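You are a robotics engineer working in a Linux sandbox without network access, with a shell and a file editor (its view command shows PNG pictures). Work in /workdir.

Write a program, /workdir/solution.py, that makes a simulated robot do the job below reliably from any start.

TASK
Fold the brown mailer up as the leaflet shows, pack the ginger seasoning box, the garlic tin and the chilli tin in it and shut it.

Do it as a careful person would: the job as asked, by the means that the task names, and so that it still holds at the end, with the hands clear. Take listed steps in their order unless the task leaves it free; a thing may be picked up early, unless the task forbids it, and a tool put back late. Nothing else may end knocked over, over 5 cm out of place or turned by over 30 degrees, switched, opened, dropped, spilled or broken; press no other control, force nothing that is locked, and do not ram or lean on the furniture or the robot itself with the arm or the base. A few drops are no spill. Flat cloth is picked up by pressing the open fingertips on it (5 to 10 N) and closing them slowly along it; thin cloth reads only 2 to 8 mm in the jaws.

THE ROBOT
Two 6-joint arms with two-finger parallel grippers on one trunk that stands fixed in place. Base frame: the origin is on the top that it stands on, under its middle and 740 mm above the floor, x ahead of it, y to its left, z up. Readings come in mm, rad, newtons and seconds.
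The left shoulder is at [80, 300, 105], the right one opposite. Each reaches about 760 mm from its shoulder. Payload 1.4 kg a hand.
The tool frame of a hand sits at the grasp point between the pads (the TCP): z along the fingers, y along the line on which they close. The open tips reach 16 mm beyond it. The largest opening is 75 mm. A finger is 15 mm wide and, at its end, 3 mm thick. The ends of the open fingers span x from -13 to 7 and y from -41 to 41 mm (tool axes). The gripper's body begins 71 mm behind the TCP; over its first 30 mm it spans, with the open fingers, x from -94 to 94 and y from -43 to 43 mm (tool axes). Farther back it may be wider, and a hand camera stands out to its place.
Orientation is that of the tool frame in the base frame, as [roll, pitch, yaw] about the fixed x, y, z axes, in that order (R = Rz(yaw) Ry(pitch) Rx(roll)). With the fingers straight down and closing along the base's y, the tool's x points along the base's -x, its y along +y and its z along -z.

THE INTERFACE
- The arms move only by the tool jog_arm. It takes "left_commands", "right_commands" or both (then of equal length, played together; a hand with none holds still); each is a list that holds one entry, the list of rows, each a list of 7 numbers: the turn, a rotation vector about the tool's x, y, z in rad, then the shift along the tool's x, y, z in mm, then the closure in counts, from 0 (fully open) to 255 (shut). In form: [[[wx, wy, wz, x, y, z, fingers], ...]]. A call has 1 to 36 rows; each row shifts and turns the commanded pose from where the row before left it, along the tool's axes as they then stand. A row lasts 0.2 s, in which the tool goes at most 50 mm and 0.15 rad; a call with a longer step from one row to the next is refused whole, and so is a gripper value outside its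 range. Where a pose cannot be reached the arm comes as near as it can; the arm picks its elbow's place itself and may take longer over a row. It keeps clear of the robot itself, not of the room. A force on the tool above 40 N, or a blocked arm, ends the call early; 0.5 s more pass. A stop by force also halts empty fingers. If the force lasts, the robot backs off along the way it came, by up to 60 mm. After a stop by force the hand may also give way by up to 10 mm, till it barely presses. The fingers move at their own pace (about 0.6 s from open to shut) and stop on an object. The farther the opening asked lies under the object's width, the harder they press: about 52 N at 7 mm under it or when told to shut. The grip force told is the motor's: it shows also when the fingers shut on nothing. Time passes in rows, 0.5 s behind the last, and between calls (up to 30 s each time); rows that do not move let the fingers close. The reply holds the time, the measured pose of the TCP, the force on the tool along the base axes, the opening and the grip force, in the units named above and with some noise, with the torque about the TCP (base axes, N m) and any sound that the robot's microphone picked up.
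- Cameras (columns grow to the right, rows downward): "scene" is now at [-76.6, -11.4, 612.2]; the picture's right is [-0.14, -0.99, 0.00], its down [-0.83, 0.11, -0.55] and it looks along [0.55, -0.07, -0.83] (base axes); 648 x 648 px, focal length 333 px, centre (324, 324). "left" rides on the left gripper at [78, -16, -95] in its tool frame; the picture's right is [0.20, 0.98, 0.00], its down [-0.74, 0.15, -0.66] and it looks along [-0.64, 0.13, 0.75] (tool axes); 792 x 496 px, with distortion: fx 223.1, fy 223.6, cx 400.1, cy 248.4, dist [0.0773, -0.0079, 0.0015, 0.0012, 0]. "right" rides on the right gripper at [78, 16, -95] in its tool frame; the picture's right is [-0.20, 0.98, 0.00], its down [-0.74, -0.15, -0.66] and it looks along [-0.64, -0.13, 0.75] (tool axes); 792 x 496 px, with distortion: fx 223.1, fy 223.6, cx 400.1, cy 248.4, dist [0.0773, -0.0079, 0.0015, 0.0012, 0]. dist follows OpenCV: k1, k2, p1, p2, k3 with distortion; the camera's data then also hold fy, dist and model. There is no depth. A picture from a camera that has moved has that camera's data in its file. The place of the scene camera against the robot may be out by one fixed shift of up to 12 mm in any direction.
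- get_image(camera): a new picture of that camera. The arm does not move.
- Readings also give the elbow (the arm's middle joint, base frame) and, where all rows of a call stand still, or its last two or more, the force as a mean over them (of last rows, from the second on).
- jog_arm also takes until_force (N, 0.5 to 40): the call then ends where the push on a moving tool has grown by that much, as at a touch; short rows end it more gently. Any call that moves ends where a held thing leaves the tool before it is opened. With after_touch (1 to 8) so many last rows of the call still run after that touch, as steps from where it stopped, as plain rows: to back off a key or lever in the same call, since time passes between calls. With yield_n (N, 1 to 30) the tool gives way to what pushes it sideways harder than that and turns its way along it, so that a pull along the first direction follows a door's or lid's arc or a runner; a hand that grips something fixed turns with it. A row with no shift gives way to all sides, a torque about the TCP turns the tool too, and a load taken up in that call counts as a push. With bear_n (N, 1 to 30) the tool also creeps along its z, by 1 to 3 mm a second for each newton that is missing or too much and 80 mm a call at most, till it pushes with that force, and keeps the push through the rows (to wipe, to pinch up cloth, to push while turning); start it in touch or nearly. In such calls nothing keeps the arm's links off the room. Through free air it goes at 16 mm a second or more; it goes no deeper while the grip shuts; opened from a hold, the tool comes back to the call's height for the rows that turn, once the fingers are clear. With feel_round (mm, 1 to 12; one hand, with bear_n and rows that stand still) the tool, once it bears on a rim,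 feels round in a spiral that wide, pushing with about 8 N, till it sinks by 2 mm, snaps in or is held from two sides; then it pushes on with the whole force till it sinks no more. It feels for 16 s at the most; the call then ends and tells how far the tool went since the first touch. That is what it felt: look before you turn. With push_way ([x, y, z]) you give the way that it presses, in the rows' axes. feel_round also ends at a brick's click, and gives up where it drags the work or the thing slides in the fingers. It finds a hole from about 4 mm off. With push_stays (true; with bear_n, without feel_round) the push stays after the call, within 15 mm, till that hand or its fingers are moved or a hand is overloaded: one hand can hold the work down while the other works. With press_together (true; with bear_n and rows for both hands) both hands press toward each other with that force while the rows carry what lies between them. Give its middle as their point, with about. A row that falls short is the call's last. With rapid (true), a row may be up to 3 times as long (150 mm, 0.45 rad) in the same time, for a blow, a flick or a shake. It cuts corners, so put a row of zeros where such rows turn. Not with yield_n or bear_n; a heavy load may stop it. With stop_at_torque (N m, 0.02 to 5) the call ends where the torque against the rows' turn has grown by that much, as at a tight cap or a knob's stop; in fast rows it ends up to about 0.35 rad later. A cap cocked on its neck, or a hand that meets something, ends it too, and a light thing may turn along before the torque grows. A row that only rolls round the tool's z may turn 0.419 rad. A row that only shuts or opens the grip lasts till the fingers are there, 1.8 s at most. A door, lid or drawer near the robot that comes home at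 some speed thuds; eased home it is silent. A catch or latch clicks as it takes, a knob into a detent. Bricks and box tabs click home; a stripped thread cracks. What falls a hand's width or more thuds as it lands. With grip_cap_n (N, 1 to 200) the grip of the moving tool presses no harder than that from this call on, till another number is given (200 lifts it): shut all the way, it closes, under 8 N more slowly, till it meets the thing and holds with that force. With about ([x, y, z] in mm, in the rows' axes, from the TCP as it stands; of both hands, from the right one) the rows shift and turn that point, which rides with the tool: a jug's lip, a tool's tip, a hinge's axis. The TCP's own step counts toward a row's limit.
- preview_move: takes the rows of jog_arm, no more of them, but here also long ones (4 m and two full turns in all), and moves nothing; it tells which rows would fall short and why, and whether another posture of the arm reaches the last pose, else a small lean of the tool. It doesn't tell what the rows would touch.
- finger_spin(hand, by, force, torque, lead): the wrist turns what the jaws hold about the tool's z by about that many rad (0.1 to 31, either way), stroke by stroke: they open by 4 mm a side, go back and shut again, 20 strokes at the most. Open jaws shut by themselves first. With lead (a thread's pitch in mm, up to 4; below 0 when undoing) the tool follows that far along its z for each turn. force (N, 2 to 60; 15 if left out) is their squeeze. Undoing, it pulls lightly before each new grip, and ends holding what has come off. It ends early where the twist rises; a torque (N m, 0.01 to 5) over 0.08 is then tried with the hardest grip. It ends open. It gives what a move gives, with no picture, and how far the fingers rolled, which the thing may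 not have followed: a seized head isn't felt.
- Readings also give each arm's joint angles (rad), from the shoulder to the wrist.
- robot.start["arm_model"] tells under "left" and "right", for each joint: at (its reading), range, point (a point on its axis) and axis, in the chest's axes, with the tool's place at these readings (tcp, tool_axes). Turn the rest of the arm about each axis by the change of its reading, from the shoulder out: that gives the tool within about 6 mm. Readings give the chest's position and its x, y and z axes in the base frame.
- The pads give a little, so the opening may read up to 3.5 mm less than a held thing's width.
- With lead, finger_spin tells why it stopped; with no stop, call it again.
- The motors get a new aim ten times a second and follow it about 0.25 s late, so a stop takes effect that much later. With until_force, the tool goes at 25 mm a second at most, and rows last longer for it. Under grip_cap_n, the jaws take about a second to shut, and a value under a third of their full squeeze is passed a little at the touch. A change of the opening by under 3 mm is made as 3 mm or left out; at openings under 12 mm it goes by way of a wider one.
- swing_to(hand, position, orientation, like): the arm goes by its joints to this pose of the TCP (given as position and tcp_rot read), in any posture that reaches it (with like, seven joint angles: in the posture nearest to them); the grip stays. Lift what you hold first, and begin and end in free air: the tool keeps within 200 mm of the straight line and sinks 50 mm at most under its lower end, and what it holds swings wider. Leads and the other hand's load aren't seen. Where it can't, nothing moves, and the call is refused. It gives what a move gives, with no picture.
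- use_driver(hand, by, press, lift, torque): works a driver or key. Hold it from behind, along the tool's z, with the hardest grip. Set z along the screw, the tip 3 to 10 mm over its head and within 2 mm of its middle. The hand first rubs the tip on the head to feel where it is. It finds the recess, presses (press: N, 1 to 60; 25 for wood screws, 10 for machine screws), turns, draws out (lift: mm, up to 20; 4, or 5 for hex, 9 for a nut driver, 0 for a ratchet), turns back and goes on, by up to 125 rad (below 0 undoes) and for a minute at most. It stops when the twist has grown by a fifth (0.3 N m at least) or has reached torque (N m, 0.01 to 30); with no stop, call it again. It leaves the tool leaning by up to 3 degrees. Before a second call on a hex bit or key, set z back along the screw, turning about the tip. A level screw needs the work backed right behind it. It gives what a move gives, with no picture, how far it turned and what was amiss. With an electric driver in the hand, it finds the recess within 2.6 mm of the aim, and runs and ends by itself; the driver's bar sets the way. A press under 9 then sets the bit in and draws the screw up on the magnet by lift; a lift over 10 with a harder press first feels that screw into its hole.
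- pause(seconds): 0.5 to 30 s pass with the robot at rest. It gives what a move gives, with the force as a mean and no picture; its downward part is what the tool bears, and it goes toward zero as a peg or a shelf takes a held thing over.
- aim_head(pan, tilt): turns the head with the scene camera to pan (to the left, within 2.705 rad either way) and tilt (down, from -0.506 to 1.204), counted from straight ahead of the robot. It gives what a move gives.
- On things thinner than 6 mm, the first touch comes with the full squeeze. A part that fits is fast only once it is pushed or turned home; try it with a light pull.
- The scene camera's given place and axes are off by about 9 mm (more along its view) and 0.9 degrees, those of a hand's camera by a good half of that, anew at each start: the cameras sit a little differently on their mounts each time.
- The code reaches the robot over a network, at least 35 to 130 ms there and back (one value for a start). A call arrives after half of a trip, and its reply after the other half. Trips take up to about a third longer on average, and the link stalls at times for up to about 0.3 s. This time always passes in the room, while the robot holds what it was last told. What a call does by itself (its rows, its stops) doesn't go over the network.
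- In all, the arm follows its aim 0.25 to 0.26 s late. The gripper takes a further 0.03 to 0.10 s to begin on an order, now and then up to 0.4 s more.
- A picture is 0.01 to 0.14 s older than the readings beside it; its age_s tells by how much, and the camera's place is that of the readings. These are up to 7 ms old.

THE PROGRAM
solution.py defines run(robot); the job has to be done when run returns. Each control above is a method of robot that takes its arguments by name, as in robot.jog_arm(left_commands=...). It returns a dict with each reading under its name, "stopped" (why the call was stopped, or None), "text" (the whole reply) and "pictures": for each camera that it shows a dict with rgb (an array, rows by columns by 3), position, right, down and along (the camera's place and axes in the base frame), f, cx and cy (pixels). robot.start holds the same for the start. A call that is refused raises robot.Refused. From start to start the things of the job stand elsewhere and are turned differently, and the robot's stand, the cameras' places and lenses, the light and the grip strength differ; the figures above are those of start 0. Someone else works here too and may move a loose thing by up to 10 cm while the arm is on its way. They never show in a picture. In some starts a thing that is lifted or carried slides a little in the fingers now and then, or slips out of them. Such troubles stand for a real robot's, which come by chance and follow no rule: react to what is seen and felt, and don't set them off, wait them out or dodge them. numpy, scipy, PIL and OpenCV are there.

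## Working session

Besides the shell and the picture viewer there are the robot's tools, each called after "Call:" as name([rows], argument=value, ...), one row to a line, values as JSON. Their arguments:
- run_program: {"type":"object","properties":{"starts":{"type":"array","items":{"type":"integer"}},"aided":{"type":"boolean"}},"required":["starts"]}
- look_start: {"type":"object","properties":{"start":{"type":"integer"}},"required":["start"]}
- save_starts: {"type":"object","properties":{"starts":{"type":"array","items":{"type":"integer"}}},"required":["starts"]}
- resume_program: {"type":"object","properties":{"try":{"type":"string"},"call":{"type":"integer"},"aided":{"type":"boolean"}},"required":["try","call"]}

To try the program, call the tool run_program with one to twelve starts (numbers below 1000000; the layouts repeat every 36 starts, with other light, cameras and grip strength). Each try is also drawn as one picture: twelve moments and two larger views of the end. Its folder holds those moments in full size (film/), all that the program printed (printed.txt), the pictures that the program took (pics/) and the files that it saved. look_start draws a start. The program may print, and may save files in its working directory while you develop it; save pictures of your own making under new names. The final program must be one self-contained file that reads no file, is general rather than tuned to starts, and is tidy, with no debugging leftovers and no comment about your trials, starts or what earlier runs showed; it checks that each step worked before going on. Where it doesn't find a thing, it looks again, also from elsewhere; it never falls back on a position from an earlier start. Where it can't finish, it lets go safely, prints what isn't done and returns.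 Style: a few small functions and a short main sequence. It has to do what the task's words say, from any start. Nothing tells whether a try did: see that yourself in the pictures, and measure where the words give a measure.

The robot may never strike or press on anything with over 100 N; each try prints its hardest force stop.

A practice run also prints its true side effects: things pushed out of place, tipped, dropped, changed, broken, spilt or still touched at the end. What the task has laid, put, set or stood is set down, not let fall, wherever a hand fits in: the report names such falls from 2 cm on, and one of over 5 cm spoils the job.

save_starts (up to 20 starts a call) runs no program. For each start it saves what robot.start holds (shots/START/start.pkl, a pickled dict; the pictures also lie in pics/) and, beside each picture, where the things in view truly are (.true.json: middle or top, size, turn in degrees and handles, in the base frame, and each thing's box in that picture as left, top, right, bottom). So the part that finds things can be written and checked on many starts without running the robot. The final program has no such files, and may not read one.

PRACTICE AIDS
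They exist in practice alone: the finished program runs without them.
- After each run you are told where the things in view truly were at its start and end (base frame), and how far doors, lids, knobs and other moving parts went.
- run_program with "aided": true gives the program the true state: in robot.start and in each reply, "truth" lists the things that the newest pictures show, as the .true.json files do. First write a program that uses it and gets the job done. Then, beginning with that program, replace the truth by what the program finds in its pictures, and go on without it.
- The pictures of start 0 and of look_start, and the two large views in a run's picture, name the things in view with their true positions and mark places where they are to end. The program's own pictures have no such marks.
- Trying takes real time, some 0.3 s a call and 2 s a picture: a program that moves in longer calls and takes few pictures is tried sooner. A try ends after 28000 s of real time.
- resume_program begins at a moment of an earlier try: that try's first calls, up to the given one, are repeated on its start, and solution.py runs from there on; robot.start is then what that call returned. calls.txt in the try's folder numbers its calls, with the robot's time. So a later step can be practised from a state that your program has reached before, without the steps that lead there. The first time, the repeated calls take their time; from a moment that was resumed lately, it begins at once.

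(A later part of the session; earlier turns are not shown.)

```bash
cd /workdir; cat src/f_skills.py
```

```text
# ---------------------------------------------------------------- handling
# At the folding place the front wall faces the robot, so v grows toward the right hand.

WALL = 63.5
SET = 28  # rows for which a fold is held, so that the card keeps it
SIGN = {'left': '-', 'right': '+'}


def backed(goal, by, way=None):
    """The same goal, drawn back along the fingers (or shifted along a way)."""
    p, R, opening = goal
    return p + by * (-R[:, 2] if way is None else way), R, opening


def tips(arm):
    """Where the middle between the fingertips is."""
    p, R = arm.pose()
    return p + TIP * R[:, 2]


def corner(R):
    """How far the middle of a leaning fingertip lies above its lower corner."""
    return 7 * abs(R[2, 0]) * Z


def outward(box, hand, degrees=0):
    """The level way from the box to a hand's side, or turned from there toward the front."""
    a = np.radians(degrees)
    return box.way(np.sin(a), -SIDE[hand] * np.cos(a), 0)


def stand_by(rig, box, hand):
    """Takes a hand to the side, where it is clear of the box and its camera sees it."""
    place = vec(max(box.middle[0] - 40, 240), SIDE[hand] * np.clip(270 + SIDE[hand] * box.middle[1], 250, 360), 170)
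    out = outward(box, hand, 45)
    goals = ([(place + X * ahead, lean(-out, tilt, out), SHUT)] for tilt in (10, 25) for ahead in (0, 40))
    rig.swing({hand: rig.choose(hand, goals)[0]}, 120)


def press_down(rig, hand, stances, force):
    """Presses with the fingertips in the first of some stances (tool axes, point) that the arm can take."""
    def path(R, point):
        goal = tip_at(point + corner(R), R, SHUT)
        return [backed(backed(goal, 60), 60, Z), backed(goal, 50, Z), backed(goal, 5, Z), goal,
                rig.arms[hand].pressing(goal, -force * Z, point)]

    goals = rig.choose(hand, (path(*stance) for stance in stances))
    rig.swing({hand: goals[0]})
    rig.reach(hand, goals[1:3], 2)
    rig.move({hand: goals[3:]}, 5)
    if min(np.linalg.norm(rig.arms[hand].pose()[0] - p) for p, _, _ in goals[3:]) > 18:
        raise Failed(f'the {hand} hand does not get to hold the mailer down')
    return goals[3]


def hold(rig, box, hand):
    """Presses the base down, the hand leaning off to its own side and to the front."""
    def stance(v, tilt, swivel):
        out = outward(box, hand, swivel)
        return lean(-out, tilt, out), box.at(25, -SIDE[hand] * v, CARD)

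    return press_down(rig, hand, (stance(v, *angles) for angles in ((45, 45), (40, 35), (35, 45)) for v in (25, 0, -20)), 18)


def withdraw(rig, hand):
    """Lets go of whatever a hand touches, and draws it back along its fingers and up."""
    arm = rig.arms[hand]
    arm.forget_aim()
    p, R, _ = arm.goal
    loose = p, R, min(arm.gap + 20, OPEN)
    for way in (Z - 2 * R[:, 2], -R[:, 2], Z):
        goals = [loose, backed(loose, 70, unit(way))]
        if rig.can(hand, goals[1:], 0, by=-np.inf):
            rig.move({hand: goals}, 12, grip_cap_n=200)
            return


def let_go(rig, hand, goal):
    rig.leave(hand, [backed(goal, 3, Z)], 8)
    rig.leave(hand, [backed(goal, 50, Z), backed(backed(goal, 70), 70, Z)])


def lever(rig, box, hand, panel, spots, leans, hold=0):
    """One fingertip presses into the crease, the other shuts on the flap's edge, and the hand leans in.

    Each spot is a place along the crease, and how far the fingers point away from the robot there."""
    arm, (_, point, flat, _) = rig.arms[hand], PANELS[panel]
    way, wide = box.way(*flat), min(WALL * np.cos(np.radians(box[panel])) + 10, OPEN)

    def on_pivot(stance, angle, opening, up=0):
        pivot, R, _ = stance
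        return tip_at(pivot + corner(R) + up * Z, turn(np.cross(way, Z), angle) @ R, opening, -np.sign(R[:, 1] @ way))

    def pressing(stance, angle, gap, opening):
        return *arm.pressing(on_pivot(stance, angle, gap), -18 * Z, stance[0])[:2], opening

    stances = [(box.at(*(point - 2 * flat)[:2] + along * abs(flat[1::-1]), CARD), lean(X, slant, side * np.cross(way, Z)), far)
               for far in leans for along, slant in spots for side in (1, -1)]
    stance = next((s for s in stances if rig.can(hand, [
        on_pivot(s, -2, wide, 70), pressing(s, -2, wide, wide), pressing(s, s[2], 60, 60), on_pivot(s, s[2], 40, 3),
        on_pivot(s, s[2], OPEN, 3), on_pivot(s, 0, OPEN, 70)], 0.06, by=-10)), None)
    if stance is None:
        raise Failed(f'the {hand} arm finds no way to the {panel} flap')
    rig.swing({hand: on_pivot(stance, -2, wide, 70)})
    rig.reach(hand, [on_pivot(stance, -2, wide, 4)], 1.5)
    rig.move({hand: [on_pivot(stance, -2, wide), pressing(stance, -2, wide, wide)]}, 5)
    rig.play({hand: [(arm.aim, SHUT)]}, hold=4, grip_cap_n=22)
    gap = arm.gap
    far = stance[2] if gap > 15 else 20 * (panel == 'front')  # shut jaws have drawn the flap upright already
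    rig.move({hand: [pressing(stance, a, gap, SHUT) for a in np.linspace(0, far, 6)[1:]]}, 20, hold=hold)
    arm.opening = wide = min(gap + 12, OPEN)
    rig.leave(hand, [on_pivot(stance, far, wide, 3)], 14, grip_cap_n=200)
    rig.leave(hand, [on_pivot(stance, far / 2, OPEN, 12), on_pivot(stance, 0, OPEN, 70)])


def carry(rig, box, hand, place):
    """Pinches the front wall, slides the blank to a place and turns it there as far as the wrist goes."""
    arm, wide = rig.arms[hand], WALL * np.cos(np.radians(box['front'])) + 20
    shift, spin = place[:2] - box.state[:2], (place[2] - box.state[2] + 45) % 360 - 45
    stages = [Box(*box.state[:3] + (*shift * min(i / 5, 1), spin * max(i - 5, 0) / 18)) for i in range(24)]

    def path(v, side, count):
        def at(stage, up, opening, u=55):
            R = frame(-Z, stage.way(0, side, 0))
            return tip_at(stage.at(u, v, 10.5 + up), R, opening, -np.sign(R[:, 1] @ stage.way(1, 0, 0)))

        end = stages[count - 1]
        return ([at(box, 62, wide, 50), at(box, 0, wide, 50), at(box, 0, SHUT)]
                + [at(stage, 5, SHUT) for stage in stages[:count]]
                + [at(end, 1, SHUT), at(end, 1, 30, 52), at(end, 20, 55, 50), at(end, 62, 60, 50)]), end

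    options = (path(v, side, count) for count in range(24, 3, -2) for v in (-30, 30) for side in (1, -1))
    goals, end = next((option for option in options if rig.can(hand, option[0], 0.06)), (None, None))
    if goals is None:
        raise Failed(f'the {hand} arm finds no way to turn the blank')
    rig.swing({hand: goals[0]})
    rig.reach(hand, goals[1:2], 3)
    rig.move({hand: goals[2:3]}, 15, hold=3)
    rig.move({hand: goals[3:-3]}, 25)
    rig.leave(hand, goals[-3:], 20)
    box.state[:3] = end.state[:3]


def fold_back(rig, box):
    """The left hand forks the overhanging lid and lifts it; then it grips it and bears the back wall down."""
    arm, inward = rig.arms['left'], box.way(0, 1, 0)

    def fork(back, lid, opening, clear=0, v=-86, push=0, press=0):
        state = box.bent({'back': back, 'lid': lid})
        up, along = state.way(0, 0, 1, 'lid'), state.way(1, 0, 0, 'lid')
        point = state.at(-146, v, -clear, 'lid')
        R = frame(inward + along * np.interp(back, (0, 100), (0, 0.5))
                  + up * np.interp(back, (0, 105, 160), (-0.36, 0, 0.45)), along)
        return arm.pressing(tip_at(point, R, opening, -np.sign(R[:, 1] @ up)), push * up - press * Z, point)

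    holder = hold(rig, box, 'right')
    start = box['back']
    rig.swing({'left': backed(fork(start, 0, 70, 14, -152), 60, Z)})
    rig.reach('left', [fork(start, 0, 70, 14, -152)], 3, 20)
    rig.move({'left': [fork(start, 0, 70, 14)]}, 20)
    rig.move({'left': [fork(a, 5, np.interp(a, (0, 100), (70, 20)), push=a / 45)
                       for a in np.linspace(start, 105, 9)]}, 22)
    rig.move({'left': [fork(112, -12, SHUT, push=3)]}, 5, hold=4, grip_cap_n=25)
    rig.move({'left': [fork(124, -22, SHUT, push=4)]}, 10)
    rig.move({'left': [fork(124, -22, SHUT, push=2.5, press=4)]}, 10)
    let_go(rig, 'right', holder)
    stand_by(rig, box, 'right')
    rig.move({'left': [fork(134, -20, SHUT, push=1, press=6), fork(142, -20, SHUT, push=1, press=12)]}, 8)
    for press in range(15, 38, 3):
        rig.move({'left': [fork(148, -20, SHUT, push=1, press=press)]}, 3, hold=1)
        if tips(arm)[2] < 45 or np.linalg.norm(arm.force) > 32:
            break
    rig.play({'left': [(arm.aim, SHUT)]}, hold=SET)
    rig.leave('left', [fork(back, lid, SHUT) for back, lid in ((140, -20), (125, -12), (105, -5), (94, 0))], 15)
    rig.leave('left', [fork(92, 0, 50, 25), fork(92, 0, 50, 25, -190)], grip_cap_n=200)


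def on_front(rig, hand, box, angle, opening, press=0):
    """The goal that has the top of the front wall between the fingers, with the hand leaning off to its side."""
    state, out = box.bent({'front': angle}), outward(box, hand)
    R = frame(state.way(-1, 0, 0, 'front') - out * np.tan(np.radians(34)), out)
    point = state.at(95, -SIDE[hand] * rig.arms[hand].spot, CARD / 2, 'front')
    return rig.arms[hand].pressing(tip_at(point, R, opening), -press * Z, point)


def tipped(rig, box, hand, degrees):
    """The goal at which the hand on the front wall has tipped the mailer about the base's edge on its own side."""
    out, (p, R, opening) = outward(box, hand), on_front(rig, hand, box, box['front'], SHUT)
    pivot, tilt = box.middle + 98 * out, turn(np.cross(Z, out), degrees)
    return pivot + tilt @ (p - pivot), tilt @ R, opening


def grip_front(rig, box, hand, place):
    """Takes the front wall at a spot from which the arm can slide the mailer to a place."""
    arm, there = rig.arms[hand], Box(*place)
    for arm.spot in (52, 36, 20, 0, -20):
        goal = on_front(rig, hand, box, box['front'], 40)
        over = backed(goal, 40, box.way(1, 0, 0, 'front'))
        if rig.can(hand, [backed(over, 55, Z), over, goal,
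                          *(on_front(rig, hand, there, a, SHUT) for a in (box['front'], 89))]):
            break
    rig.swing({hand: backed(over, 55, Z)}, 130)
    rig.reach(hand, [over, goal], 3, 25)
    rig.move({hand: [on_front(rig, hand, box, box['front'], SHUT)]}, hold=3)
    rig.holder = hand


def release_front(rig, box):
    hand, rig.holder = rig.holder, None
    if hand:
        goal = on_front(rig, hand, box, box['front'], 40)
        rig.leave(hand, [(*goal[:2], SHUT), goal, backed(goal, 40, box.way(0.3, 0, 1)), backed(goal, 90, Z)], 20)
        stand_by(rig, box, hand)
        likely = 88 if box['outer-'] > 80 else 64
        look(rig, box, {'front': (likely - 20, likely, likely + 15)})


def hold_front(rig, box, hand, angle, place):
    """Has a hand slide the mailer to a place by its front wall, and press it down with the wall at an angle."""
    if rig.holder != hand:
        release_front(rig, box)
        grip_front(rig, box, hand, place)
    if rig.arms[hand].gap < 1:
        raise Failed(f'the {hand} hand has missed the front wall')
    box.state[:3] = place
    rig.move({hand: [on_front(rig, hand, box, box['front'], SHUT)]}, 10, hold=1)
    rig.move({hand: [on_front(rig, hand, box, a, SHUT, 10) for a in np.linspace(box['front'], angle, 3)]}, 8)
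    box['front'] = angle
    look(rig, box, {})
    if np.linalg.norm(box.state[:2] - place[:2]) > 35:
        raise Failed('the mailer has not come along')


def fold_front_ear(rig, box, hand):
    """One finger leads the ear round its crease; then the jaws press it toward the wall."""
    s, out = -SIDE[hand], outward(box, hand)
    inward, down = box.way(0, 0, 1, 'front'), box.way(-1, 0, 0, 'front')

    def path(tilt, slant):
        def at(n, e, opening):
            R = frame(down - out * np.tan(np.radians(tilt)) + inward * np.tan(np.radians(slant)), out)
            return tip_at(box.at(86, s * (95 + e), n, 'front'), R, opening, np.sign(R[:, 1] @ inward))

        return [backed(at(-26, 36, SHUT), 70, Z), at(-26, 36, SHUT), at(0, 36, SHUT), at(24, 27, 26), at(36, 2, 44),
                at(34, -24, 38), at(26, -30, 27), at(44, -26, 46), at(56, 0, 58), backed(at(56, 10, 60), 80, Z)]

    goals = rig.choose(hand, [path(tilt, slant) for slant in (0, -10, -18) for tilt in (20, 10, 30)])
    rig.swing({hand: goals[0]}, 130)
    rig.move({hand: goals[1:7]}, 12, hold=SET)
    rig.leave(hand, goals[7:], 18)


def fold_back_ear(rig, box, hand):
    """A fingertip sweeps a back ear in and well past square."""
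    arm, s, ear = rig.arms[hand], -SIDE[hand], 'back ear' + SIGN[hand]

    def path(first):
        def on_ear(angle, off=0, push=0):
            state = box.bent({ear: angle})
            out = outward(box, hand, np.interp(angle, (40, 140), (first, 40)))
            R = lean(-out, 56, np.cross(out, Z) * s)
            point = state.at(-71, s * 137, -6 - off, ear)
            return arm.pressing(tip_at(point, R, SHUT), push * state.way(0, 0, 1, ear), point)

        start = min(box[ear], 90)
        return ([backed(on_ear(start, 18), 70), on_ear(start, 18)]
                + [on_ear(a, push=a / 90) for a in np.linspace(start, 150, 8)]
                + [on_ear(a) for a in (125, 95, 65)] + [backed(on_ear(60, 8), 70)])

    goals = rig.choose(hand, map(path, (0, 10, 20, 30)))
    rig.swing({hand: goals[0]})
    rig.move({hand: goals[1:10]}, 16, hold=SET)
    rig.leave(hand, goals[10:], 20)


def raise_back(rig, box, hand):
    """A fingertip behind the root of a wing nudges the back wall upright."""
    def path(swivel):
        out = outward(box, hand, swivel)
        R = lean(-out, 45, np.cross(out, Z) * -SIDE[hand])

        def behind(angle, v, off):
            state = box.bent({'back': angle, 'lid': 0})
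            return tip_at(state.at(-160, -SIDE[hand] * v, -6 - off, 'lid'), R, SHUT)

        start = behind(box['back'], 175, 25)
        return [backed(start, 30), behind(box['back'], 98, 25), behind(80, 98, 0), behind(97, 98, 0),
                behind(70, 98, 15), behind(70, 180, 15)]

    goals = rig.choose(hand, map(path, (0, 10, 20)))
    rig.swing({hand: goals[0]}, 130)
    rig.move({hand: goals[:4]}, 15, hold=2)
    rig.leave(hand, goals[4:], 20)


def on_side(rig, box, hand, v, h, tilt, opening=SHUT, push=(0, 0)):
    """The goal that has the inner fingertip at v and at height h across a side flap, pushing inward and down."""
    out, back = outward(box, hand), box.way(-1, 0, 0)
    R = turn(np.cross(-out, Z), tilt) @ lean(back, np.interp(v, (80, 135, 195), (20, 16, 0)), -back)
    point = box.at(4, -SIDE[hand] * v, h)
    goal = tip_at(point + corner(R), R, opening, -np.sign(R[:, 1] @ out))
    return rig.arms[hand].pressing(goal, -push[0] * out - push[1] * Z, point)


def raise_side(rig, box, hand):
    """The holding hand tips the mailer, so that a finger gets under the side flap; the finger raises it."""
    def polar(angle, radius, opening=SHUT):
        v, h = radius * heading(angle)[:2]
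        return on_side(rig, box, hand, 98 + v, h, 50, opening, (min(angle / 50, 1), 0))

    holder = rig.holder
    wedge = rig.choose(hand, ([on_side(rig, box, hand, v, h, tilt) for v, h in ((243, 70), (243, 9), (216, 9))]
                              for tilt in (55, 50, 45)))
    rig.swing({hand: wedge[0]})
    rig.move({holder: [tipped(rig, box, holder, 7)]}, 8, hold=1)
    rig.reach(hand, wedge[1:2], 2)
    rig.move({hand: wedge[2:]}, 12)
    rig.move({holder: [tipped(rig, box, holder, 0), on_front(rig, holder, box, box['front'], SHUT, 10)]}, 8, hold=1)
    rig.move({hand: [polar(16, 118), polar(28, 116), polar(40, 108), polar(50, 97), polar(62, 90),
                     polar(72, 88, 36), polar(86, 88, 44)]}, 15)


def roll_over(rig, box, hand):
    """One finger backs the outer wall while the other rolls the inner wall over it."""
    def astride(angle, radius, outer_v, outer_h, push):
        v, h = (98, 65) + radius * heading(90 + angle)[:2]
        return on_side(rig, box, hand, v, h, np.degrees(np.arctan2(h - outer_h, outer_v - v)),
                       np.hypot(outer_v - v, h - outer_h), push)

    rig.move({hand: [astride(25, 26, 112, 56, (2, 0)), astride(50, 28, 107, 52, (3, 2)),
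                     astride(75, 31, 105, 50, (2, 3)), astride(100, 34, 104, 48, (1, 4)),
                     astride(125, 37, 104, 42, (0, 4)), astride(140, 40, 104, 36, (0, 3))]}, 8, hold=SET)


def latch_side(rig, box, hand):
    """The jaws squeeze a rolled side wall and the palm presses it down. Tells whether both its tabs clicked."""
    def jaws(opening, h, press=0, u=-43, slant=48, v=95):
        s, back = -SIDE[hand], box.way(-1, 0, 0)
        R = lean(back, slant, -back)
        goal = tip_at(box.at(u, s * v, h) + corner(R), R, opening)
        return rig.arms[hand].pressing(goal, -press * Z, box.at(20, s * 95, 66))

    enough = rig.clicks + 2
    rig.move({hand: [jaws(42, 28, 0, 4, 20, 83), jaws(30, 20, 0, 4, 20, 89), jaws(13, 20, 0, 4, 20)]}, 5, hold=2)
    rig.move({hand: [jaws(22, 22, 0, 4, 20), jaws(22, 22, 0, -20, 35), jaws(22, 24)]}, 8)
    rig.move({hand: [jaws(SHUT, 22)]}, hold=3)
    rig.move({hand: [jaws(SHUT, 22)]}, hold=2, grip_cap_n=9)
    rig.move({hand: [jaws(SHUT, 14)]}, 4)
    for press in (12, 14, 16, 18):
        rig.move({hand: [jaws(SHUT, 13, press)]}, 4, hold=3)
        rig.move({hand: [jaws(16, 13, press)]}, hold=2, grip_cap_n=200)
        if rig.clicks >= enough:
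            break
        rig.move({hand: [jaws(SHUT, 13, press)]}, hold=5, grip_cap_n=15)
    rig.move({hand: [jaws(16, 13, 20)]}, 4, hold=2, grip_cap_n=200)
    rig.leave(hand, [jaws(16, 24), jaws(30, 24), jaws(30, 100, 0, -20, 40)], 15)
    return rig.clicks >= enough


# ---------------------------------------------------------------- shutting

def fold_tuck(rig, box, hand):
    """The jaws take the tuck flap by its corner and turn it about its crease."""
    arm, s, out = rig.arms[hand], -SIDE[hand], outward(box, hand)

    def path(slant, back):
        def at(tuck, opening, lid=box['lid']):
            state = box.bent({'lid': lid, 'tuck': tuck})
            down = state.way(1, 0, 0, 'tuck')
            R = frame(-out + down * np.tan(np.radians(slant)), down)
            return tip_at(state.at(-256, s * 58, CARD / 2, 'tuck'), R, opening)

        start, lid = box['tuck'], box['lid']
        return ([backed(at(start, 50), 50), at(start, 50), at(start, SHUT)]
                + [at(a, SHUT, np.interp(a, (0, 125), (lid, back))) for a in np.linspace(start, 125, 8)[1:]]
                + [at(a, SHUT, np.interp(a, (70, 125), (lid, back))) for a in (100, 75)]
                + [at(72, 40), backed(at(72, 40), 50)])

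    goals = rig.choose(hand, [path(slant, back) for slant in (30, 20, 10, 0) for back in (box['lid'], -22)])
    rig.swing({hand: goals[0]}, 150)
    rig.move({hand: goals[:3]}, 20, hold=3)
    rig.move({hand: goals[3:10]}, 22, hold=SET)
    rig.leave(hand, goals[10:], 22)


def fold_wing(rig, box, hand):
    """One finger leads a wing round its crease; then the jaws press it toward the lid."""
    s, out = -SIDE[hand], outward(box, hand)
    inward, down = box.way(0, 0, 1, 'lid'), box.way(1, 0, 0, 'lid')

    def path(tilt):
        R = frame(-out + down * np.tan(np.radians(tilt)), down)

        def at(n, e, opening):
            return tip_at(box.at(-171, s * (87.4 + e), n, 'lid'), R, opening, np.sign(R[:, 1] @ inward))

        give = 10 * (box['wing' + SIGN[hand]] < 45)  # the lid leans forward before a flat wing turns
        return [at(-28, 90, SHUT), at(-28, 40, SHUT), at(0, 40, SHUT), at(19 + give, 37, 30), at(33 + give, 25, 50),
                at(40 + give, 5, 60), at(37 + give / 2, -18, 54), at(28, -34, 34), at(16, -38, 16),
                at(44, -30, 48), at(64, 0, 68), at(64, 70, 68)]

    goals = rig.choose(hand, map(path, (25, 32, 40, 18)))
    rig.swing({hand: goals[0]}, 130)
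    rig.move({hand: goals[1:9]}, 12, hold=SET)
    rig.leave(hand, goals[9:], 18)


def hold_rim(rig, box, hand):
    """Presses the box down by the top of a side wall, where the lid passes by."""
    def path(tilt, slant):
        out, back = outward(box, hand), box.way(-1, 0, 0)
        return turn(np.cross(-out, Z), tilt) @ lean(back, slant, -back), box.at(0, -SIDE[hand] * 96, 66)

    return press_down(rig, hand, (path(tilt, slant) for tilt in (42, 32) for slant in (0, 15)), 12)


def lid_at(box, angle, tuck=None):
    """The box with its lid leaning forward by an angle from upright."""
    return box.bent({'lid': angle + 90 - box['back'], 'tuck': box['tuck'] if tuck is None else tuck})


def press_lid(rig, box, hand):
    """The fingertips push the lid forward and down, which takes the wings into the box."""
    arm, out, start = rig.arms[hand], outward(box, hand), box['back'] + box['lid'] - 90

    def path(swivel):
        R = lean(-out, swivel, out)

        def at(angle, clear=0, press=0):
            state = lid_at(box, angle)
            point = state.at(-212, 0, -clear, 'lid') - box.way(1, 0, 0) * 6 * np.cos(np.radians(angle))
            return arm.pressing(tip_at(point + corner(R), R, SHUT), press * state.way(0, 0, 1, 'lid'), point)

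        return ([backed(at(start, 20), 40, Z), at(start, 20)] + [at(a, press=1) for a in np.linspace(start, 77, 9)]
                + [at(60), at(42, 5), backed(at(42, 10), 50, Z)])

    goals = rig.choose(hand, map(path, (20, 30, 40)))
    rig.swing({hand: goals[0]}, 215)
    rig.move({hand: goals[1:11]}, 10, hold=SET)
    rig.leave(hand, goals[11:], 15)


def tuck_in(rig, box, hand):
    """Astride the lid's edge, one fingertip turns the tuck flap in while the other takes the lid down."""
    arm, out, forward = rig.arms[hand], outward(box, hand), box.way(1, 0, 0)
    start = box['back'] + box['lid'] - 90

    def path(swivel):
        def between(rear, front, push=0, press=0):
            R = frame(unit(np.cross(front - rear, box.way(0, -1, 0))) - out * np.tan(np.radians(swivel)), out)
            goal = tip_at((rear + front) / 2 + corner(R), R, np.linalg.norm(front - rear))
            return arm.pressing(goal, -push * forward - press * Z, rear)

        def astride(angle, tuck, rear, push=0, clear=0):
            state = lid_at(box, angle, tuck)
            return between(state.at(rear - 230, 0, -clear, 'lid'), state.at(-271, 0, -clear, 'tuck'), push, push / 2)

        def on_top(angle, rear, press=0, clear=0):
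            point = lid_at(box, angle).at(rear - 230, 0, -clear, 'lid')
            return between(point, point + 70 * forward, 0, press)

        first = astride(start, box['tuck'], 25, clear=6)
        return [backed(first, 45, Z), first, astride(45, 85, 28, 0.5), astride(45, 104, 32, 1.4),
                astride(47, 124, 36, 2.4), astride(58, 123, 40, 2.4), astride(68, 116, 44, 2), on_top(72, 44, 1),
                on_top(78, 30, 2), on_top(85, 20, 3), on_top(91, 18, 8), on_top(88, 18), on_top(88, 18, clear=70)]

    goals = rig.choose(hand, map(path, (20, 30, 40)))
    rig.swing({hand: goals[0]}, 180)
    rig.reach(hand, goals[1:2], 1.5)
    rig.move({hand: goals[2:11]}, 8, hold=2 * SET)
    rig.leave(hand, goals[11:], 12)


# ---------------------------------------------------------------- packing

LOOKOUTS = np.array([(240, 500, 0), (130, 590, 0), (270, 300, 0), (250, 80, 0), (300, 620, 0), (270, -150, 0)], float)


def homeward(point):
    """Headings for the left hand's camera side at a point, from the easiest on."""
    return np.degrees(np.arctan2(*(base_of('left') - point)[1::-1])) + vec(0, 40, -40, 80, -80, 110, -110)


def look_down(rig, point):
    """A picture that the left hand's camera takes from well above a point."""
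    spots = (point + X * ahead for ahead in (0, 50, 100))
    goals = ([backed(tip_at(spot, lean(-heading(side), tilt, heading(side)), OPEN), 180)]
             for spot in spots for tilt in (0, 15, 30) for side in homeward(spot))
    rig.swing({'left': rig.choose('left', goals, avoid=[rig.box], by=10)[0]}, 120)
    return rig.view('left')


def seek(rig, name, last=None):
    """Looks for one of the goods: where it was last seen, then all over the table."""
    for point in ([] if last is None else [last]) + [None, *LOOKOUTS]:
        found = find_goods(rig.view('scene') if point is None else look_down(rig, point), name)
        if found:
            return found
    raise Failed(f'the {name} is not to be seen')


def seek_board(rig, near):
    """Looks for the board near a point, then all over the table."""
    rig.park('left')
    for point in (None, near, near + (40, -50, 0), *LOOKOUTS):
        rig.board = find_board(rig.view('scene'), near) if point is None else find_board(look_down(rig, point), point)
        if rig.board:
            return
    raise Failed('the board is not to be seen')


def drag_board(rig, place):
    """The open fingertips press on the board, where they are clear of the goods, and draw it to a place."""
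    arm, (middle, length) = rig.arms['left'], rig.board
    view = rig.view('scene')
    goods = [found[0] for found in (find_goods(view, name) for name in GOODS) if found]

    def room(offset):
        ends = middle + offset + np.outer((-42, 42), heading(length + 90))
        return min((np.linalg.norm(ends - point, axis=1).min() for point in goods), default=0)

    def path(side):
        R = frame(-Z, heading(length + side))

        def at(point, up=0, press=0):
            return arm.pressing(tip_at(point + offset + up * Z, R, OPEN), -press * Z, point + offset)

        return [at(middle, 70), at(middle, 5)] + [at(point, press=17) for point in way] + [at(place, 70)]

    offset = max(np.outer((0, -20, 20), heading(length)), key=lambda offset: min(room(offset), 38))
    near, far = sorted((middle, place), key=lambda point: point[1])
    round_base = near + (np.clip(min(255, far[0]) - near[0], 0, None), min(15, far[1] - near[1]), 0)
    way = [middle, round_base, (round_base + place) / 2, place]
    goals = rig.choose('left', map(path, (0, 180, 30, -30, 150, -150, 90, -90)), avoid=[rig.box])
    rig.swing({'left': goals[0]})
    rig.reach('left', goals[1:2], 2)
    rig.move({'left': goals[2:3]}, 5)
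    rig.move({'left': goals[3:-1]}, 12, hold=1)
    for _ in range(2):
        rig.move({'left': [backed(arm.goal, 1, (place + offset - tips(arm)) * (1, 1, 0))]}, 8, hold=1)
    eased = tip_at(tips(arm) * (1, 1, 0) + BOARD_TOP * Z, goals[0][1], OPEN)
    rig.leave('left', [eased, backed(eased, 70, Z)], 12)
    rig.board = Board(eased[0] - offset - TIP * Z, length)
    seek_board(rig, rig.board.middle)


def push_right(rig, box, by):
    """The left hand's open fingertips push the shut box to the right."""
    out = outward(box, 'left')
    touch = tip_at(box.at(0, -102, 30), lean(-out, 20, out), OPEN)
    end = backed(touch, by, -Y)
    rig.swing({'left': backed(touch, 25, out + 2 * Z)})
    rig.move({'left': [backed(touch, 12, out), touch, end, backed(end, 12, out), backed(end, 25, out + 2 * Z)]}, 15)
    box.state[1] -= by


def grasp_at(point, camera, tilt, opening):
    """The goal that has the fingertips low on the sides of a thing that stands on a point."""
    R = lean(-heading(camera), tilt, heading(camera))
    return tip_at(point + 5 * Z + corner(R) + 4 * heading(camera), R, opening)


def check_held(rig, name):
    if abs(rig.arms['left'].gap - GOODS[name].width) > 6:
        raise Failed(f'the {name} is not in the hand')


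def pick(rig, name, found):
    """The left hand looks at one of the goods from close by, and lifts it."""
    arm, goods = rig.arms['left'], GOODS[name]

    def path(point, length):
        sides = homeward(point)
        if goods.length > goods.width:
            sides = sorted((length, length + 180), key=lambda side: -np.cos(np.radians(side - sides[0])))
        goals = (grasp_at(point, side, goods.lean, OPEN) for side in sides)
        return rig.choose('left', ([backed(goal, 70, Z), backed(goal, 22, Z), goal] for goal in goals),
                          avoid=[rig.box], by=-8 if rig.box.holds(point) else 4)

    rig.swing({'left': path(*found)[0]})
    found = find_goods(rig.view('left'), name, CARD if rig.box.holds(found[0]) else rig.board.height_at(found[0]))
    if not found:
        raise Failed(f'the {name} is not where it was')
    goals = path(*found)
    rig.swing({'left': goals[0]})
    rig.reach('left', goals[1:2], 1.5)
    rig.reach('left', goals[2:], 2, 12)
    rig.play({'left': [(arm.aim, SHUT)]}, hold=5, grip_cap_n=25)
    check_held(rig, name)
    rig.picked = arm.goal
    rig.move({'left': [backed(arm.goal, 75 if rig.box.holds(found[0]) else 28, Z)]}, 12)
    check_held(rig, name)


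def put(rig, box, name):
    """The left hand carries what it holds low to the box, over its wall, and sets it down in its place."""
    arm, goods = rig.arms['left'], GOODS[name]

    def at(v, up):
        return backed(grasp_at(box.at(0, v, CARD), box.state[2] + goods.side, goods.lean, SHUT), up, Z)

    wide = goods.place + 7 * np.sign(goods.place)
    look(rig, box, {})
    rig.swing({'left': at(-175, 35)}, 50)
    check_held(rig, name)
    rig.move({'left': [at(-175, 78), at(wide, 78)]}, 25)
    rig.reach('left', [at(wide, 55)], 2)
    check_held(rig, name)
    rig.reach('left', [at(wide, 6), at(goods.place, 5)], 2, 10)
    rig.move({'left': [at(goods.place, 0)]}, 5, hold=1)
    rig.move({'left': [(*arm.goal[:2], goods.width + 7)]}, hold=2, grip_cap_n=200)
    rig.picked = None
    rig.move({'left': [(*at(goods.place, 85)[:2], arm.opening)]}, 15)


def put_back(rig):
    """Sets what the left hand may still carry down where it was taken up."""
    picked, rig.picked = rig.picked, None
    if picked and rig.arms['left'].gap > 10:
        rig.move({'left': [backed(rig.arms['left'].goal, max(100 - tips(rig.arms['left'])[2], 0), Z)]}, 15)
        rig.swing({'left': backed(picked, 70, Z)})
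        rig.move({'left': [picked]}, 8, hold=1)
```

```bash
cd /workdir; cat /tmp/geval2.py; echo ------; cat tools/kin.py; echo -----; cat spy.py
```

```text
import sys; sys.path.insert(0,'/workdir')
from lib import *
import pickle
D=pickle.load(open('/tmp/gdata.pkl','rb'))
x,y=np.meshgrid(np.arange(-80,470,2.),np.arange(-400,760,2.),indexing='ij'); points=np.dstack([x,y,0*x+20])
def old(colours,seen,name):
    g=GOODS[name]; return blobs([tinted(colours,g.hues,g.saturation)],seen,g)
def blobs(masks,seen,goods,shape=0):
    found=[]; edge=cv2.dilate(np.uint8(~seen), np.ones((3, 3)))
    for m in masks:
        mask = cv2.morphologyEx(np.uint8(m & seen), cv2.MORPH_CLOSE, np.ones((7, 7)))
        for contour in cv2.findContours(mask, cv2.RETR_EXTERNAL, cv2.CHAIN_APPROX_NONE)[0]:
            hull = cv2.convexHull(contour)[:, 0]
            if len(hull) > 3 and edge[hull[:, 1], hull[:, 0]].mean() < 0.1:
                flat = np.float32(points[hull[:, 1], hull[:, 0], :2])
                middle, sides, angle = cv2.minAreaRect(flat)
                misfit = abs(vec(*sorted(sides)) - 3 - (goods.width, goods.length)).max()
                fill=4*cv2.contourArea(contour)/max(sides[0]*sides[1],1)
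                found.append((misfit+shape*max(0.8-fill,0), *middle, angle + 90 * (sides[1] > sides[0]),fill))
    return min(found) if found and min(found)[0]<14 else None
TONES={'ginger':(82,190),'garlic':(53.5,82),'chilli':(-10,31)}
def new(colours,seen,name):
    h,s,v=cv2.split(cv2.cvtColor(colours/255,cv2.COLOR_RGB2HSV)); a,b=TONES[name]
    m=((h+20*s-a)%360<b-a)&(v>.12)
    return blobs([m&(s>t) for t in(.17,.25,.35,.5)],seen,GOODS[name],W)
for f,TONES['ginger'],W in ((new,(82,190),40),(new,(72,190),40),(new,(72,190),25),(new,(66,190),25)):
  for name in (GOODS if W==25 and TONES['ginger'][0]==72 else ['ginger']):
    n=ok=0; err=[]; miss=[]; false=[]
    for d in D:
        t=d['T'].get(name); r=f(np.float32(d['col']),d['vis'],name)
        c=vec(*t['centre']) if t else vec(9e3,0,0)
        near=np.linalg.norm(points[...,:2]-c[:2],axis=-1)<(50 if name=='ginger' else 34)
        vis=near.sum()>800 and d['vis'][near].all() and c[2]<20 and not d['box'].holds(c)
        if r and np.hypot(r[1]-c[0],r[2]-c[1])>15:
            if t and c[2]<20: false.append(f"{d['id']}{d['cam'][0]}({r[1]:.0f},{r[2]:.0f})m{r[0]:.0f}")
        elif vis and not r: miss.append(d['id']+d['cam'][0])
        elif vis and d['tag']=='pick': err.append(np.hypot(r[1]-c[0],r[2]-c[1]))
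        n+=vis
    print(f.__name__,name,n,'miss',len(miss),*miss[:5],'false',len(false),*false[:5],'err',np.percentile(err,(50,90,100)).round(1))
------
"""whole job on an ideal robot with ideal vision: kin.py layouts...  (records the swept poses)"""
import sys,os,pickle,time,traceback
sys.path.insert(0,'/workdir'); sys.path.insert(0,'/workdir/sim')
import lib
from lib import *
import selfcol
np.set_printoptions(precision=1,suppress=True,linewidth=200)
L=pickle.load(open('/workdir/sim/layouts.pkl','rb'))
from types import SimpleNamespace
W=SimpleNamespace()
ENDS={23:-416,7:-416,3:-452,33:-464,20:-564,21:-664}
class Fake:
    class Refused(Exception): pass
    def __init__(s,S):
        s.start=pickle.load(open(f'/workdir/shots/{S}/start.pkl','rb')); s.t=0; s.n=0
        s.P={h:[np.array(s.start[h+'_position']),Rotation.from_euler('xyz',s.start[h+'_tcp_rot']).as_matrix(),75] for h in HANDS}
    def out(s,text=''):
        r=dict(text=text,stopped=None,clock=s.t); s.n+=1
        for h,(p,R,g) in s.P.items():
            r[h+'_position']=list(p); r[h+'_tcp_rot']=list(Rotation.from_matrix(R).as_euler('xyz')); r[h+'_wrist_force']=[0,0,0]; r[h+'_joint angles']=[0]*7
            r[h+'_finger_gap']=max(g,49 if h=='left' and W.tag[-1] in('pick','put') else 58 if W.tag[-1]=='lever' else 2.5 if 'hold_front' in W.tag or h==W.rig.holder else 0)
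        return r
    def jog_arm(s,**k):
        s.t+=0.7; R={h:k.get(h+'_commands',[[]])[0] for h in HANDS}
        for i in range(max(map(len,R.values()))):
            s.t+=.2
            for h in HANDS:
                if not R[h]: continue
                row=R[h][i]; assert np.linalg.norm(row[:3])<0.15 and np.linalg.norm(row[3:6])<50,('long row',row)
                p,A,g=s.P[h]; p=p+A@row[3:6]; A=A@rot(row[:3]); g=75*(1-row[6]/255); s.P[h]=[p,A,g]
                W.poses.append((W.tag[1:],h,p,A,g,W.rig.box.state.copy() if W.rig.box else None))
                if i%2==0:
                    b=selfcol.body_gap(h,p,A)
                    if b<W.worst.get((W.tag[-1],h),8): W.worst[W.tag[-1],h]=b
            if i%2==0:
                b=selfcol.hand_gap(s.P['left'][:2],s.P['right'][:2])
                if b<W.worst.get((W.tag[-1],'both'),8): W.worst[W.tag[-1],'both']=b; W.at=I(s.P['left'][0])+I(s.P['right'][0])
        return s.out('click click' if W.tag[-1]=='latch_side' else '')
    def preview_move(s,**k): s.n+=1; return selfcol.preview(s.P,k)
    def __getattr__(s,n): return lambda **k:s.out()
def tagged(name):
    f=getattr(lib,name)
    def g(*a,**k):
        W.tag=W.tag+(name,); old=W.tag[:-1]
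        if name=='drag_board': W.shift=W.shift+a[1]-W.rig.board.middle
        r=f(*a,**k); W.tag=old
        if name=='drag_board': pass
        return r
    setattr(lib,name,g)
for n in 'get_ready free_hands calibrate lever carry fold_back grip_front hold_front release_front fold_front_ear fold_back_ear raise_back raise_side roll_over latch_side fold_tuck fold_wing crease_inner hold_rim tuck_in press_lid pick put drag_board push_right hold let_go look_down stand_by'.split():
    if hasattr(lib,n): tagged(n)
def thing(n): return [x for k,x in W.T.items() if n in k][0]
def view(s,c): W.rig=s; s.robot.n+=1; W.pics+=1; return SimpleNamespace(camera=c,place=np.zeros(3),axes=np.eye(3))
Rig.view=view
_init=Rig.__init__
def init(s,r): _init(s,r); W.rig=s
Rig.__init__=init
def attempt(rig,site,step,*what):
    W.tag=('',step.__name__,*what); step(rig,rig.box,site,*what); W.tag=('',)
lib.attempt=attempt
lib.free_hands=lambda rig:None
lib.shows_packed=lambda *a:True
lib.locate_camera=lambda v,s:(1,v.place,v.axes)
lib.fit=lambda views,state,*a:(state.copy(),1,300)
def adjust(rig,box):
    for a,e in zip(rig.arms.values(),W.err): a.set_error(e)
    return 0
lib.adjust=adjust
def measure(views,box,doubts,*a):
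    b=box.bent({}); b.state[:3]+=W.rnd.normal(0,(2,2,.8))
    if b['back']>60 and b['lid']<20: b['lid']=W.rnd.uniform(-16,-5)
    return b.state,1
lib.measure=measure
lib.find_table_end=lambda v:ENDS.get(W.S,-700 if W.T['brown mailer']['centre'][1]<0 else -450)
lib.find_blank=lambda v:Box(*W.T['brown mailer']['centre'][:2],(W.T['brown mailer']['yaw']+90)%360-180)
lib.find_table_edge=lambda v:min((335,385,435),key=lambda e:abs(e-W.edge))
def goods(v,n,floor=8):
    p=vec(*thing(n)['centre'][:2],0)+W.shift+floor*Z
    return None if v.camera=='scene' and p[1]>400 else (p,thing('ginger')['yaw'])
lib.find_goods=goods
lib.find_board=lambda v,near:Board(vec(*thing('garlic')['centre'][:2],8)+W.shift,thing('ginger')['yaw']+90)
_can=Rig.can
def can(s,hand,goals,margin=0.04,avoid=None,by=-3):
    r=_can(s,hand,goals,margin,avoid,by)
    if r: W.why=[]
    if r: pass
    else:
        q,room=zip(*(s.arms[hand].joints(p,R) for p,R,_ in goals)); i=int(np.argmin(room)); g=s.gaps(hand,[(a,b[2]) for a,b in zip(q,goals)],avoid or [s.board])
        W.why=W.why+[f"room {room[i]:.2f}@{i}/{len(goals)} q{I(np.degrees(q[i]))} p{I(goals[i][0])}" if room[i]<=margin else f'gap {g.min():.0f}@{g.argmin()}' if g.min()<=by else 'self']
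    return r
Rig.can=can
def go(S):
    W.why=[]; W.at=''
    W.rnd=np.random.default_rng(S); S%=36; W.S=S; W.err=W.rnd.normal(0,[.6]*3+[3]*3+[2]*3+[0]*6,(2,15)); W.T=L[S]['T']; W.edge=L[S]['edge']; W.tag=('',); W.shift=np.zeros(3); W.poses=[]; W.worst={}; W.pics=0
    f=Fake(S); t=time.time(); print(S,end=' ')
    try: lib.run(f)
    except Exception: print(traceback.format_exc()[-900:])
    print('   ',W.tag[1:],'sim',round(f.t),'calls',f.n,'pics',W.pics,'cpu',round(time.time()-t),{k:round(v) for k,v in W.worst.items() if v<3},W.at if min(W.worst.values(),default=9)<3 else '',*W.why[:int(os.environ.get("N",4))],flush=True)
if __name__=='__main__':
    for S in sys.argv[1:]:
        go(int(S)); pickle.dump(W.poses,open(f'/tmp/poses{S}.pkl','wb'))
-----
"""Development harness: logs every call, keeps pictures with their arm states, checkpoints."""
import os, sys, pickle, time, traceback, copy
import lib
from lib import *
np.set_printoptions(precision=1,suppress=True,linewidth=220)
import re
_m=re.search(r'start(\d+)',os.getcwd()); START=int(_m.group(1)) if _m else -1
def I(v): return '('+','.join(str(int(round(x))) for x in v)+')'
TN={'front wall':'front','back wall':'back','lid':'lid','tuck flap':'tuck'}
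for s,n in(('right','+'),('left','-')):
    TN.update({s+' front ear':'front ear'+n,s+' back ear':'back ear'+n,s+' outer wall':'outer'+n,s+' wall top':'top'+n,s+' inner wall':'inner'+n,s+' lid wing':'wing'+n,s+' wing':'wing'+n})
SH={n:(''.join(w[0] for w in n.rstrip('+-').split()) if 'ear' in n else n.rstrip('+-')[:2])+(n[-1] if n[-1] in '+-' else '') for n in NAMES}
class Spy:
    def __init__(s,robot):
        s.robot=robot; s.start=robot.start; s.Refused=robot.Refused; s.n=0; s.truth={}; s.fresh=set(); s.raw=open('raw.pkl','ab'); s.rig=None; s.clock=0; s.f=open('log.txt','a'); s.note(s.start); s.t0=time.time()
    def note(s,r):
        if r.get('truth') is not None:
            s.fresh={TN.get(t['name'].replace('brown mailer ','')) for t in r['truth']}
            for t in r['truth']: s.truth[t['name'].replace('brown mailer ','')]=t
        s.clock=r.get('clock',s.clock)
    def __getattr__(s,name):
        def call(**k):
            r=getattr(s.robot,name)(**k); s.n+=1; s.note(r)
            pickle.dump((s.n,name,k,{a:b for a,b in r.items() if a!='pictures'},{h:(a.told,a.aim) for h,a in s.rig.arms.items()} if s.rig else None),s.raw); s.raw.flush()
            extra=[l[:150] for l in r['text'].split('\n') if l and not l.startswith(('clock','left_','right_','chest','head pan')) and 'joints allow' not in l and 'stops so far' not in l and 'as much as was asked' not in l and 'picture' not in l.lower()[:40] and not l.startswith('stopped in')]
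            if extra and name!='get_image' and not r['text'].startswith('every') and 'joint 6' not in r['text']: s.log('   TEXT',extra)
            return r
        return call
    def log(s,*a): print(*a,file=s.f,flush=True)
    def true_state(s):
        b=s.truth.get('brown mailer'); st=np.zeros(19)
        if b: st[:3]=*b['centre'][:2],b['yaw']-90
        for n,t in s.truth.items():
            if n in TN and 'now' in t: st[2+NAMES.index(TN[n])]=t['now']
        return st
    def ang(s):
        b=s.truth.get('brown mailer')
        if not b: return ''
        return f"T{I(b['centre'])}{(b['yaw']-90)%360:.0f}"+(f" t{b['tilt']}" if b['tilt'] else '')+' '+show(s.true_state(),s.fresh)
def show(st,fresh=NAMES): return ' '.join(f"{SH[n]}{'=' if n in fresh else '?'}{a:.0f}" for n,a in zip(NAMES[1:],st[3:]) if abs(a)>1.4)
class DRig(Rig):
    tag=''; loud=True
    def play(s,plans,**k):
        goal={h:s.arms[h].pose(p[-1][0])[0] for h,p in plans.items()}
        r=Rig.play(s,plans,**k)
        if s.loud or r:
            o=f"#{s.robot.n} {s.tag}"
            for h in plans:
                a=s.arms[h]; p,R=a.pose(); o+=f" {h[0].upper()}{I(p+R[:,2]*TIP)} e{I(p-goal[h])} F{I(a.force)} g{a.gap:.0f}"
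            s.robot.log(o,'STOP '+r[:60] if r else '','|',s.robot.ang())
        return r
    def view(s,camera):
        v=Rig.view(s,camera); os.makedirs('v',exist_ok=True)
        w=copy.copy(v); w.light=w.brown=None; w.rgb=cv2.imencode('.png',v.rgb)[1]; w.hidden=cv2.imencode('.png',v.hidden)[1]
        w.truth=s.robot.true_state(); w.all=dict(s.robot.truth); w.camera=camera; w.tag=s.tag; w.arms=copy.deepcopy(s.arms); w.box=copy.deepcopy(getattr(s,'box',None))
        pickle.dump(w,open(f'v/{s.robot.n:04d}.pkl','wb'))
        return v
    def say(s,*a): s.robot.log(f'#{s.robot.n} t={s.robot.clock:.0f}',*a,'|',s.robot.ang())
    def mark(s,name):
        d={k:v for k,v in s.__dict__.items() if k not in('robot','move')}
        pickle.dump((d,s.robot.n,s.robot.truth),open(f'mark_{name}.pkl','wb')); s.say('MARK',name)
def load_view(f):
    w=pickle.load(open(f,'rb')); hid=cv2.imdecode(w.hidden,0)
    v=View(dict(rgb=cv2.imdecode(w.rgb,1),f=w.f[0],fy=w.f[1],cx=w.centre[0],cy=w.centre[1],dist=w.lens),w.place,w.axes,w.arms.values())
    for k in('truth','all','camera','tag','arms','box'): setattr(v,k,getattr(w,k))
    return v
def begin(robot,mark=None):
    spy=Spy(robot)
    if mark:
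        d,n,truth=pickle.load(open(mark,'rb')); rig=DRig.__new__(DRig); rig.__dict__.update(d); rig.robot=spy; spy.n=n; spy.truth={**truth,**spy.truth}
    else: rig=DRig(spy)
    spy.rig=rig
    return rig
def guarded(f):
    def run(robot):
        try: f(robot)
        except Exception: print(traceback.format_exc()[-700:])
    return run
def draw(view,state,k=1,mask=.0):
    im=(view.rgb*(1-mask*view.hidden[...,None])).astype(np.uint8); im=cv2.resize(im,None,fx=k,fy=k,interpolation=cv2.INTER_CUBIC)
    if state is not None:
        _,_,px,_,oc=outline(view,state)
        for p,o in zip(px,oc): cv2.circle(im,tuple(np.int32(((p+.5)*k-.5)*16).tolist()),14,(0,80,255) if o else (255,0,0),-1,cv2.LINE_AA,4)
    return im
def resume(robot,mark):
    rig=begin(robot,mark)
    for a in rig.arms.values():
        if not hasattr(a,'trim'): a.trim=np.zeros(6)
        if not hasattr(a,'slack'): a.slack=False
    rig.clicks=0
    if not hasattr(rig,'off'):
        rig.off=rig.box.state[:3]-rig.robot.true_state()[:3]; rig.off[2]=(rig.off[2]+180)%360-180
        if getattr(lib,'DRY',0): rig.off*=0
    if getattr(lib,'DRY',0):
        for h,a in rig.arms.items(): robot.P[h]=[*a.told,a.opening]
    return rig
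def sync(rig,box,cam='scene'):
    if cam: rig.view(cam)
    if getattr(lib,'DRY',0): return True
    box.state[:]=rig.robot.true_state(); box.state[:3]+=rig.off; box.state[2]%=360
    return True
def stepwise(rig,pics=()):
    mv=DRig.move; n=[0]
    def move(paths,pace=30,**k):
        (h,gs),=paths.items()
        for x in gs:
            r=mv(rig,{h:[x]},pace,**(k if x is gs[-1] else {a:b for a,b in k.items() if a!='hold'})); n[0]+=1
            if n[0] in pics: rig.view('scene')
        return r
    rig.move=move

STAGES=['_'.join((s[0].__name__,)+s[1:]) for s in lib.STEPS]
def instrument(rig):
    """tags every skill and logs what the looks give against the truth"""
    def wrap(name):
        f=getattr(lib,name)
        def g(*a,**k):
            old,loud=rig.tag,rig.loud; rig.tag=name; rig.loud=loud and name not in('calibrate','stand_by','look_down')
            try: r=f(*a,**k)
            finally: rig.tag,rig.loud=old,loud
            if name=='calibrate': rig.say('CAL',rig.box.state[:3],*[a.error for a in rig.arms.values()],rig.scene_error[0],len(rig.sightings))
            if name in('pick','put','latch_side'): rig.say('RESULT',name,r,things(rig))
            return r
        setattr(lib,name,g)
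    for n in 'calibrate withdraw lever carry fold_back grip_front hold_front free_hands release_front fold_front_ear fold_back_ear raise_back raise_side roll_over latch_side fold_tuck fold_wing hold_rim tuck_in press_lid pick put drag_board look_down stand_by push_right'.split():
        if hasattr(lib,n): wrap(n)
    lib.print=lambda *a:(print(f'#{rig.robot.n}',*a),rig.say('PRINT',*a))
    m=lib.measure
    def measure(views,box,doubts,shift=25):
        st,share=m(views,box,doubts,shift); T=rig.robot.true_state(); d=st-T; d[2]=(d[2]+180)%360-180
        rig.say(f'LOOK s{shift} {share:.2f} d{I(d[:3])}',' '.join(f'{SH[n]}:{a:.0f}/{t:.0f}' for n,a,t in zip(NAMES[1:],st[3:],T[3:]) if n in doubts or abs(a-t)>6))
        return st,share
    lib.measure=measure
    for n in('find_goods','find_board','find_table_edge','shows_packed'):
        def g(*a,f=getattr(lib,n),n=n):
            r=f(*a); rig.robot.log(f'#{rig.robot.n} FIND',n,a[1] if n=='find_goods' else '',(I(r[0]),round(r[1])) if isinstance(r,tuple) else r,things(rig)); return r
        setattr(lib,n,g)
def things(rig): return ' '.join(f"{k[:2] if 'board' not in k else 'B'}{I(v['centre'])}{v['yaw']:.0f}"+(f"t{v['tilt']}" if v['tilt'] else '') for k,v in rig.robot.truth.items() if any(w in k for w in('ginger','garlic','chilli','board')))
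def job(robot,marks=None,last='tidy'):
    """the whole job, or from a stage's mark on: marks = {start: (try, stage)}"""
    first=marks[START][1] if marks and START in marks else None
    rig=begin(robot,f'/workdir/runs/{marks[START][0]}/mark_{first}.pkl' if first else None); instrument(rig)
    try:
        if not first: rig.site=Site(); rig.tag='ready'; lib.get_ready(rig)
        for name in STAGES[STAGES.index(first or STAGES[0]):STAGES.index(last)+1]:
            rig.tag=name; rig.mark(name); lib.attempt(rig,rig.site,*lib.STEPS[STAGES.index(name)])
        rig.mark('end'); print('DONE',round(rig.robot.clock))
    except (Failed,robot.Refused) as why: print('FAILED',rig.tag,rig.robot.n,why); rig.say('FAILED',why); rig.mark('failed'); guarded(lambda _:lib.free_hands(rig))(0)
    except Exception: print(traceback.format_exc()[-500:]); rig.say('CRASH',traceback.format_exc())
```

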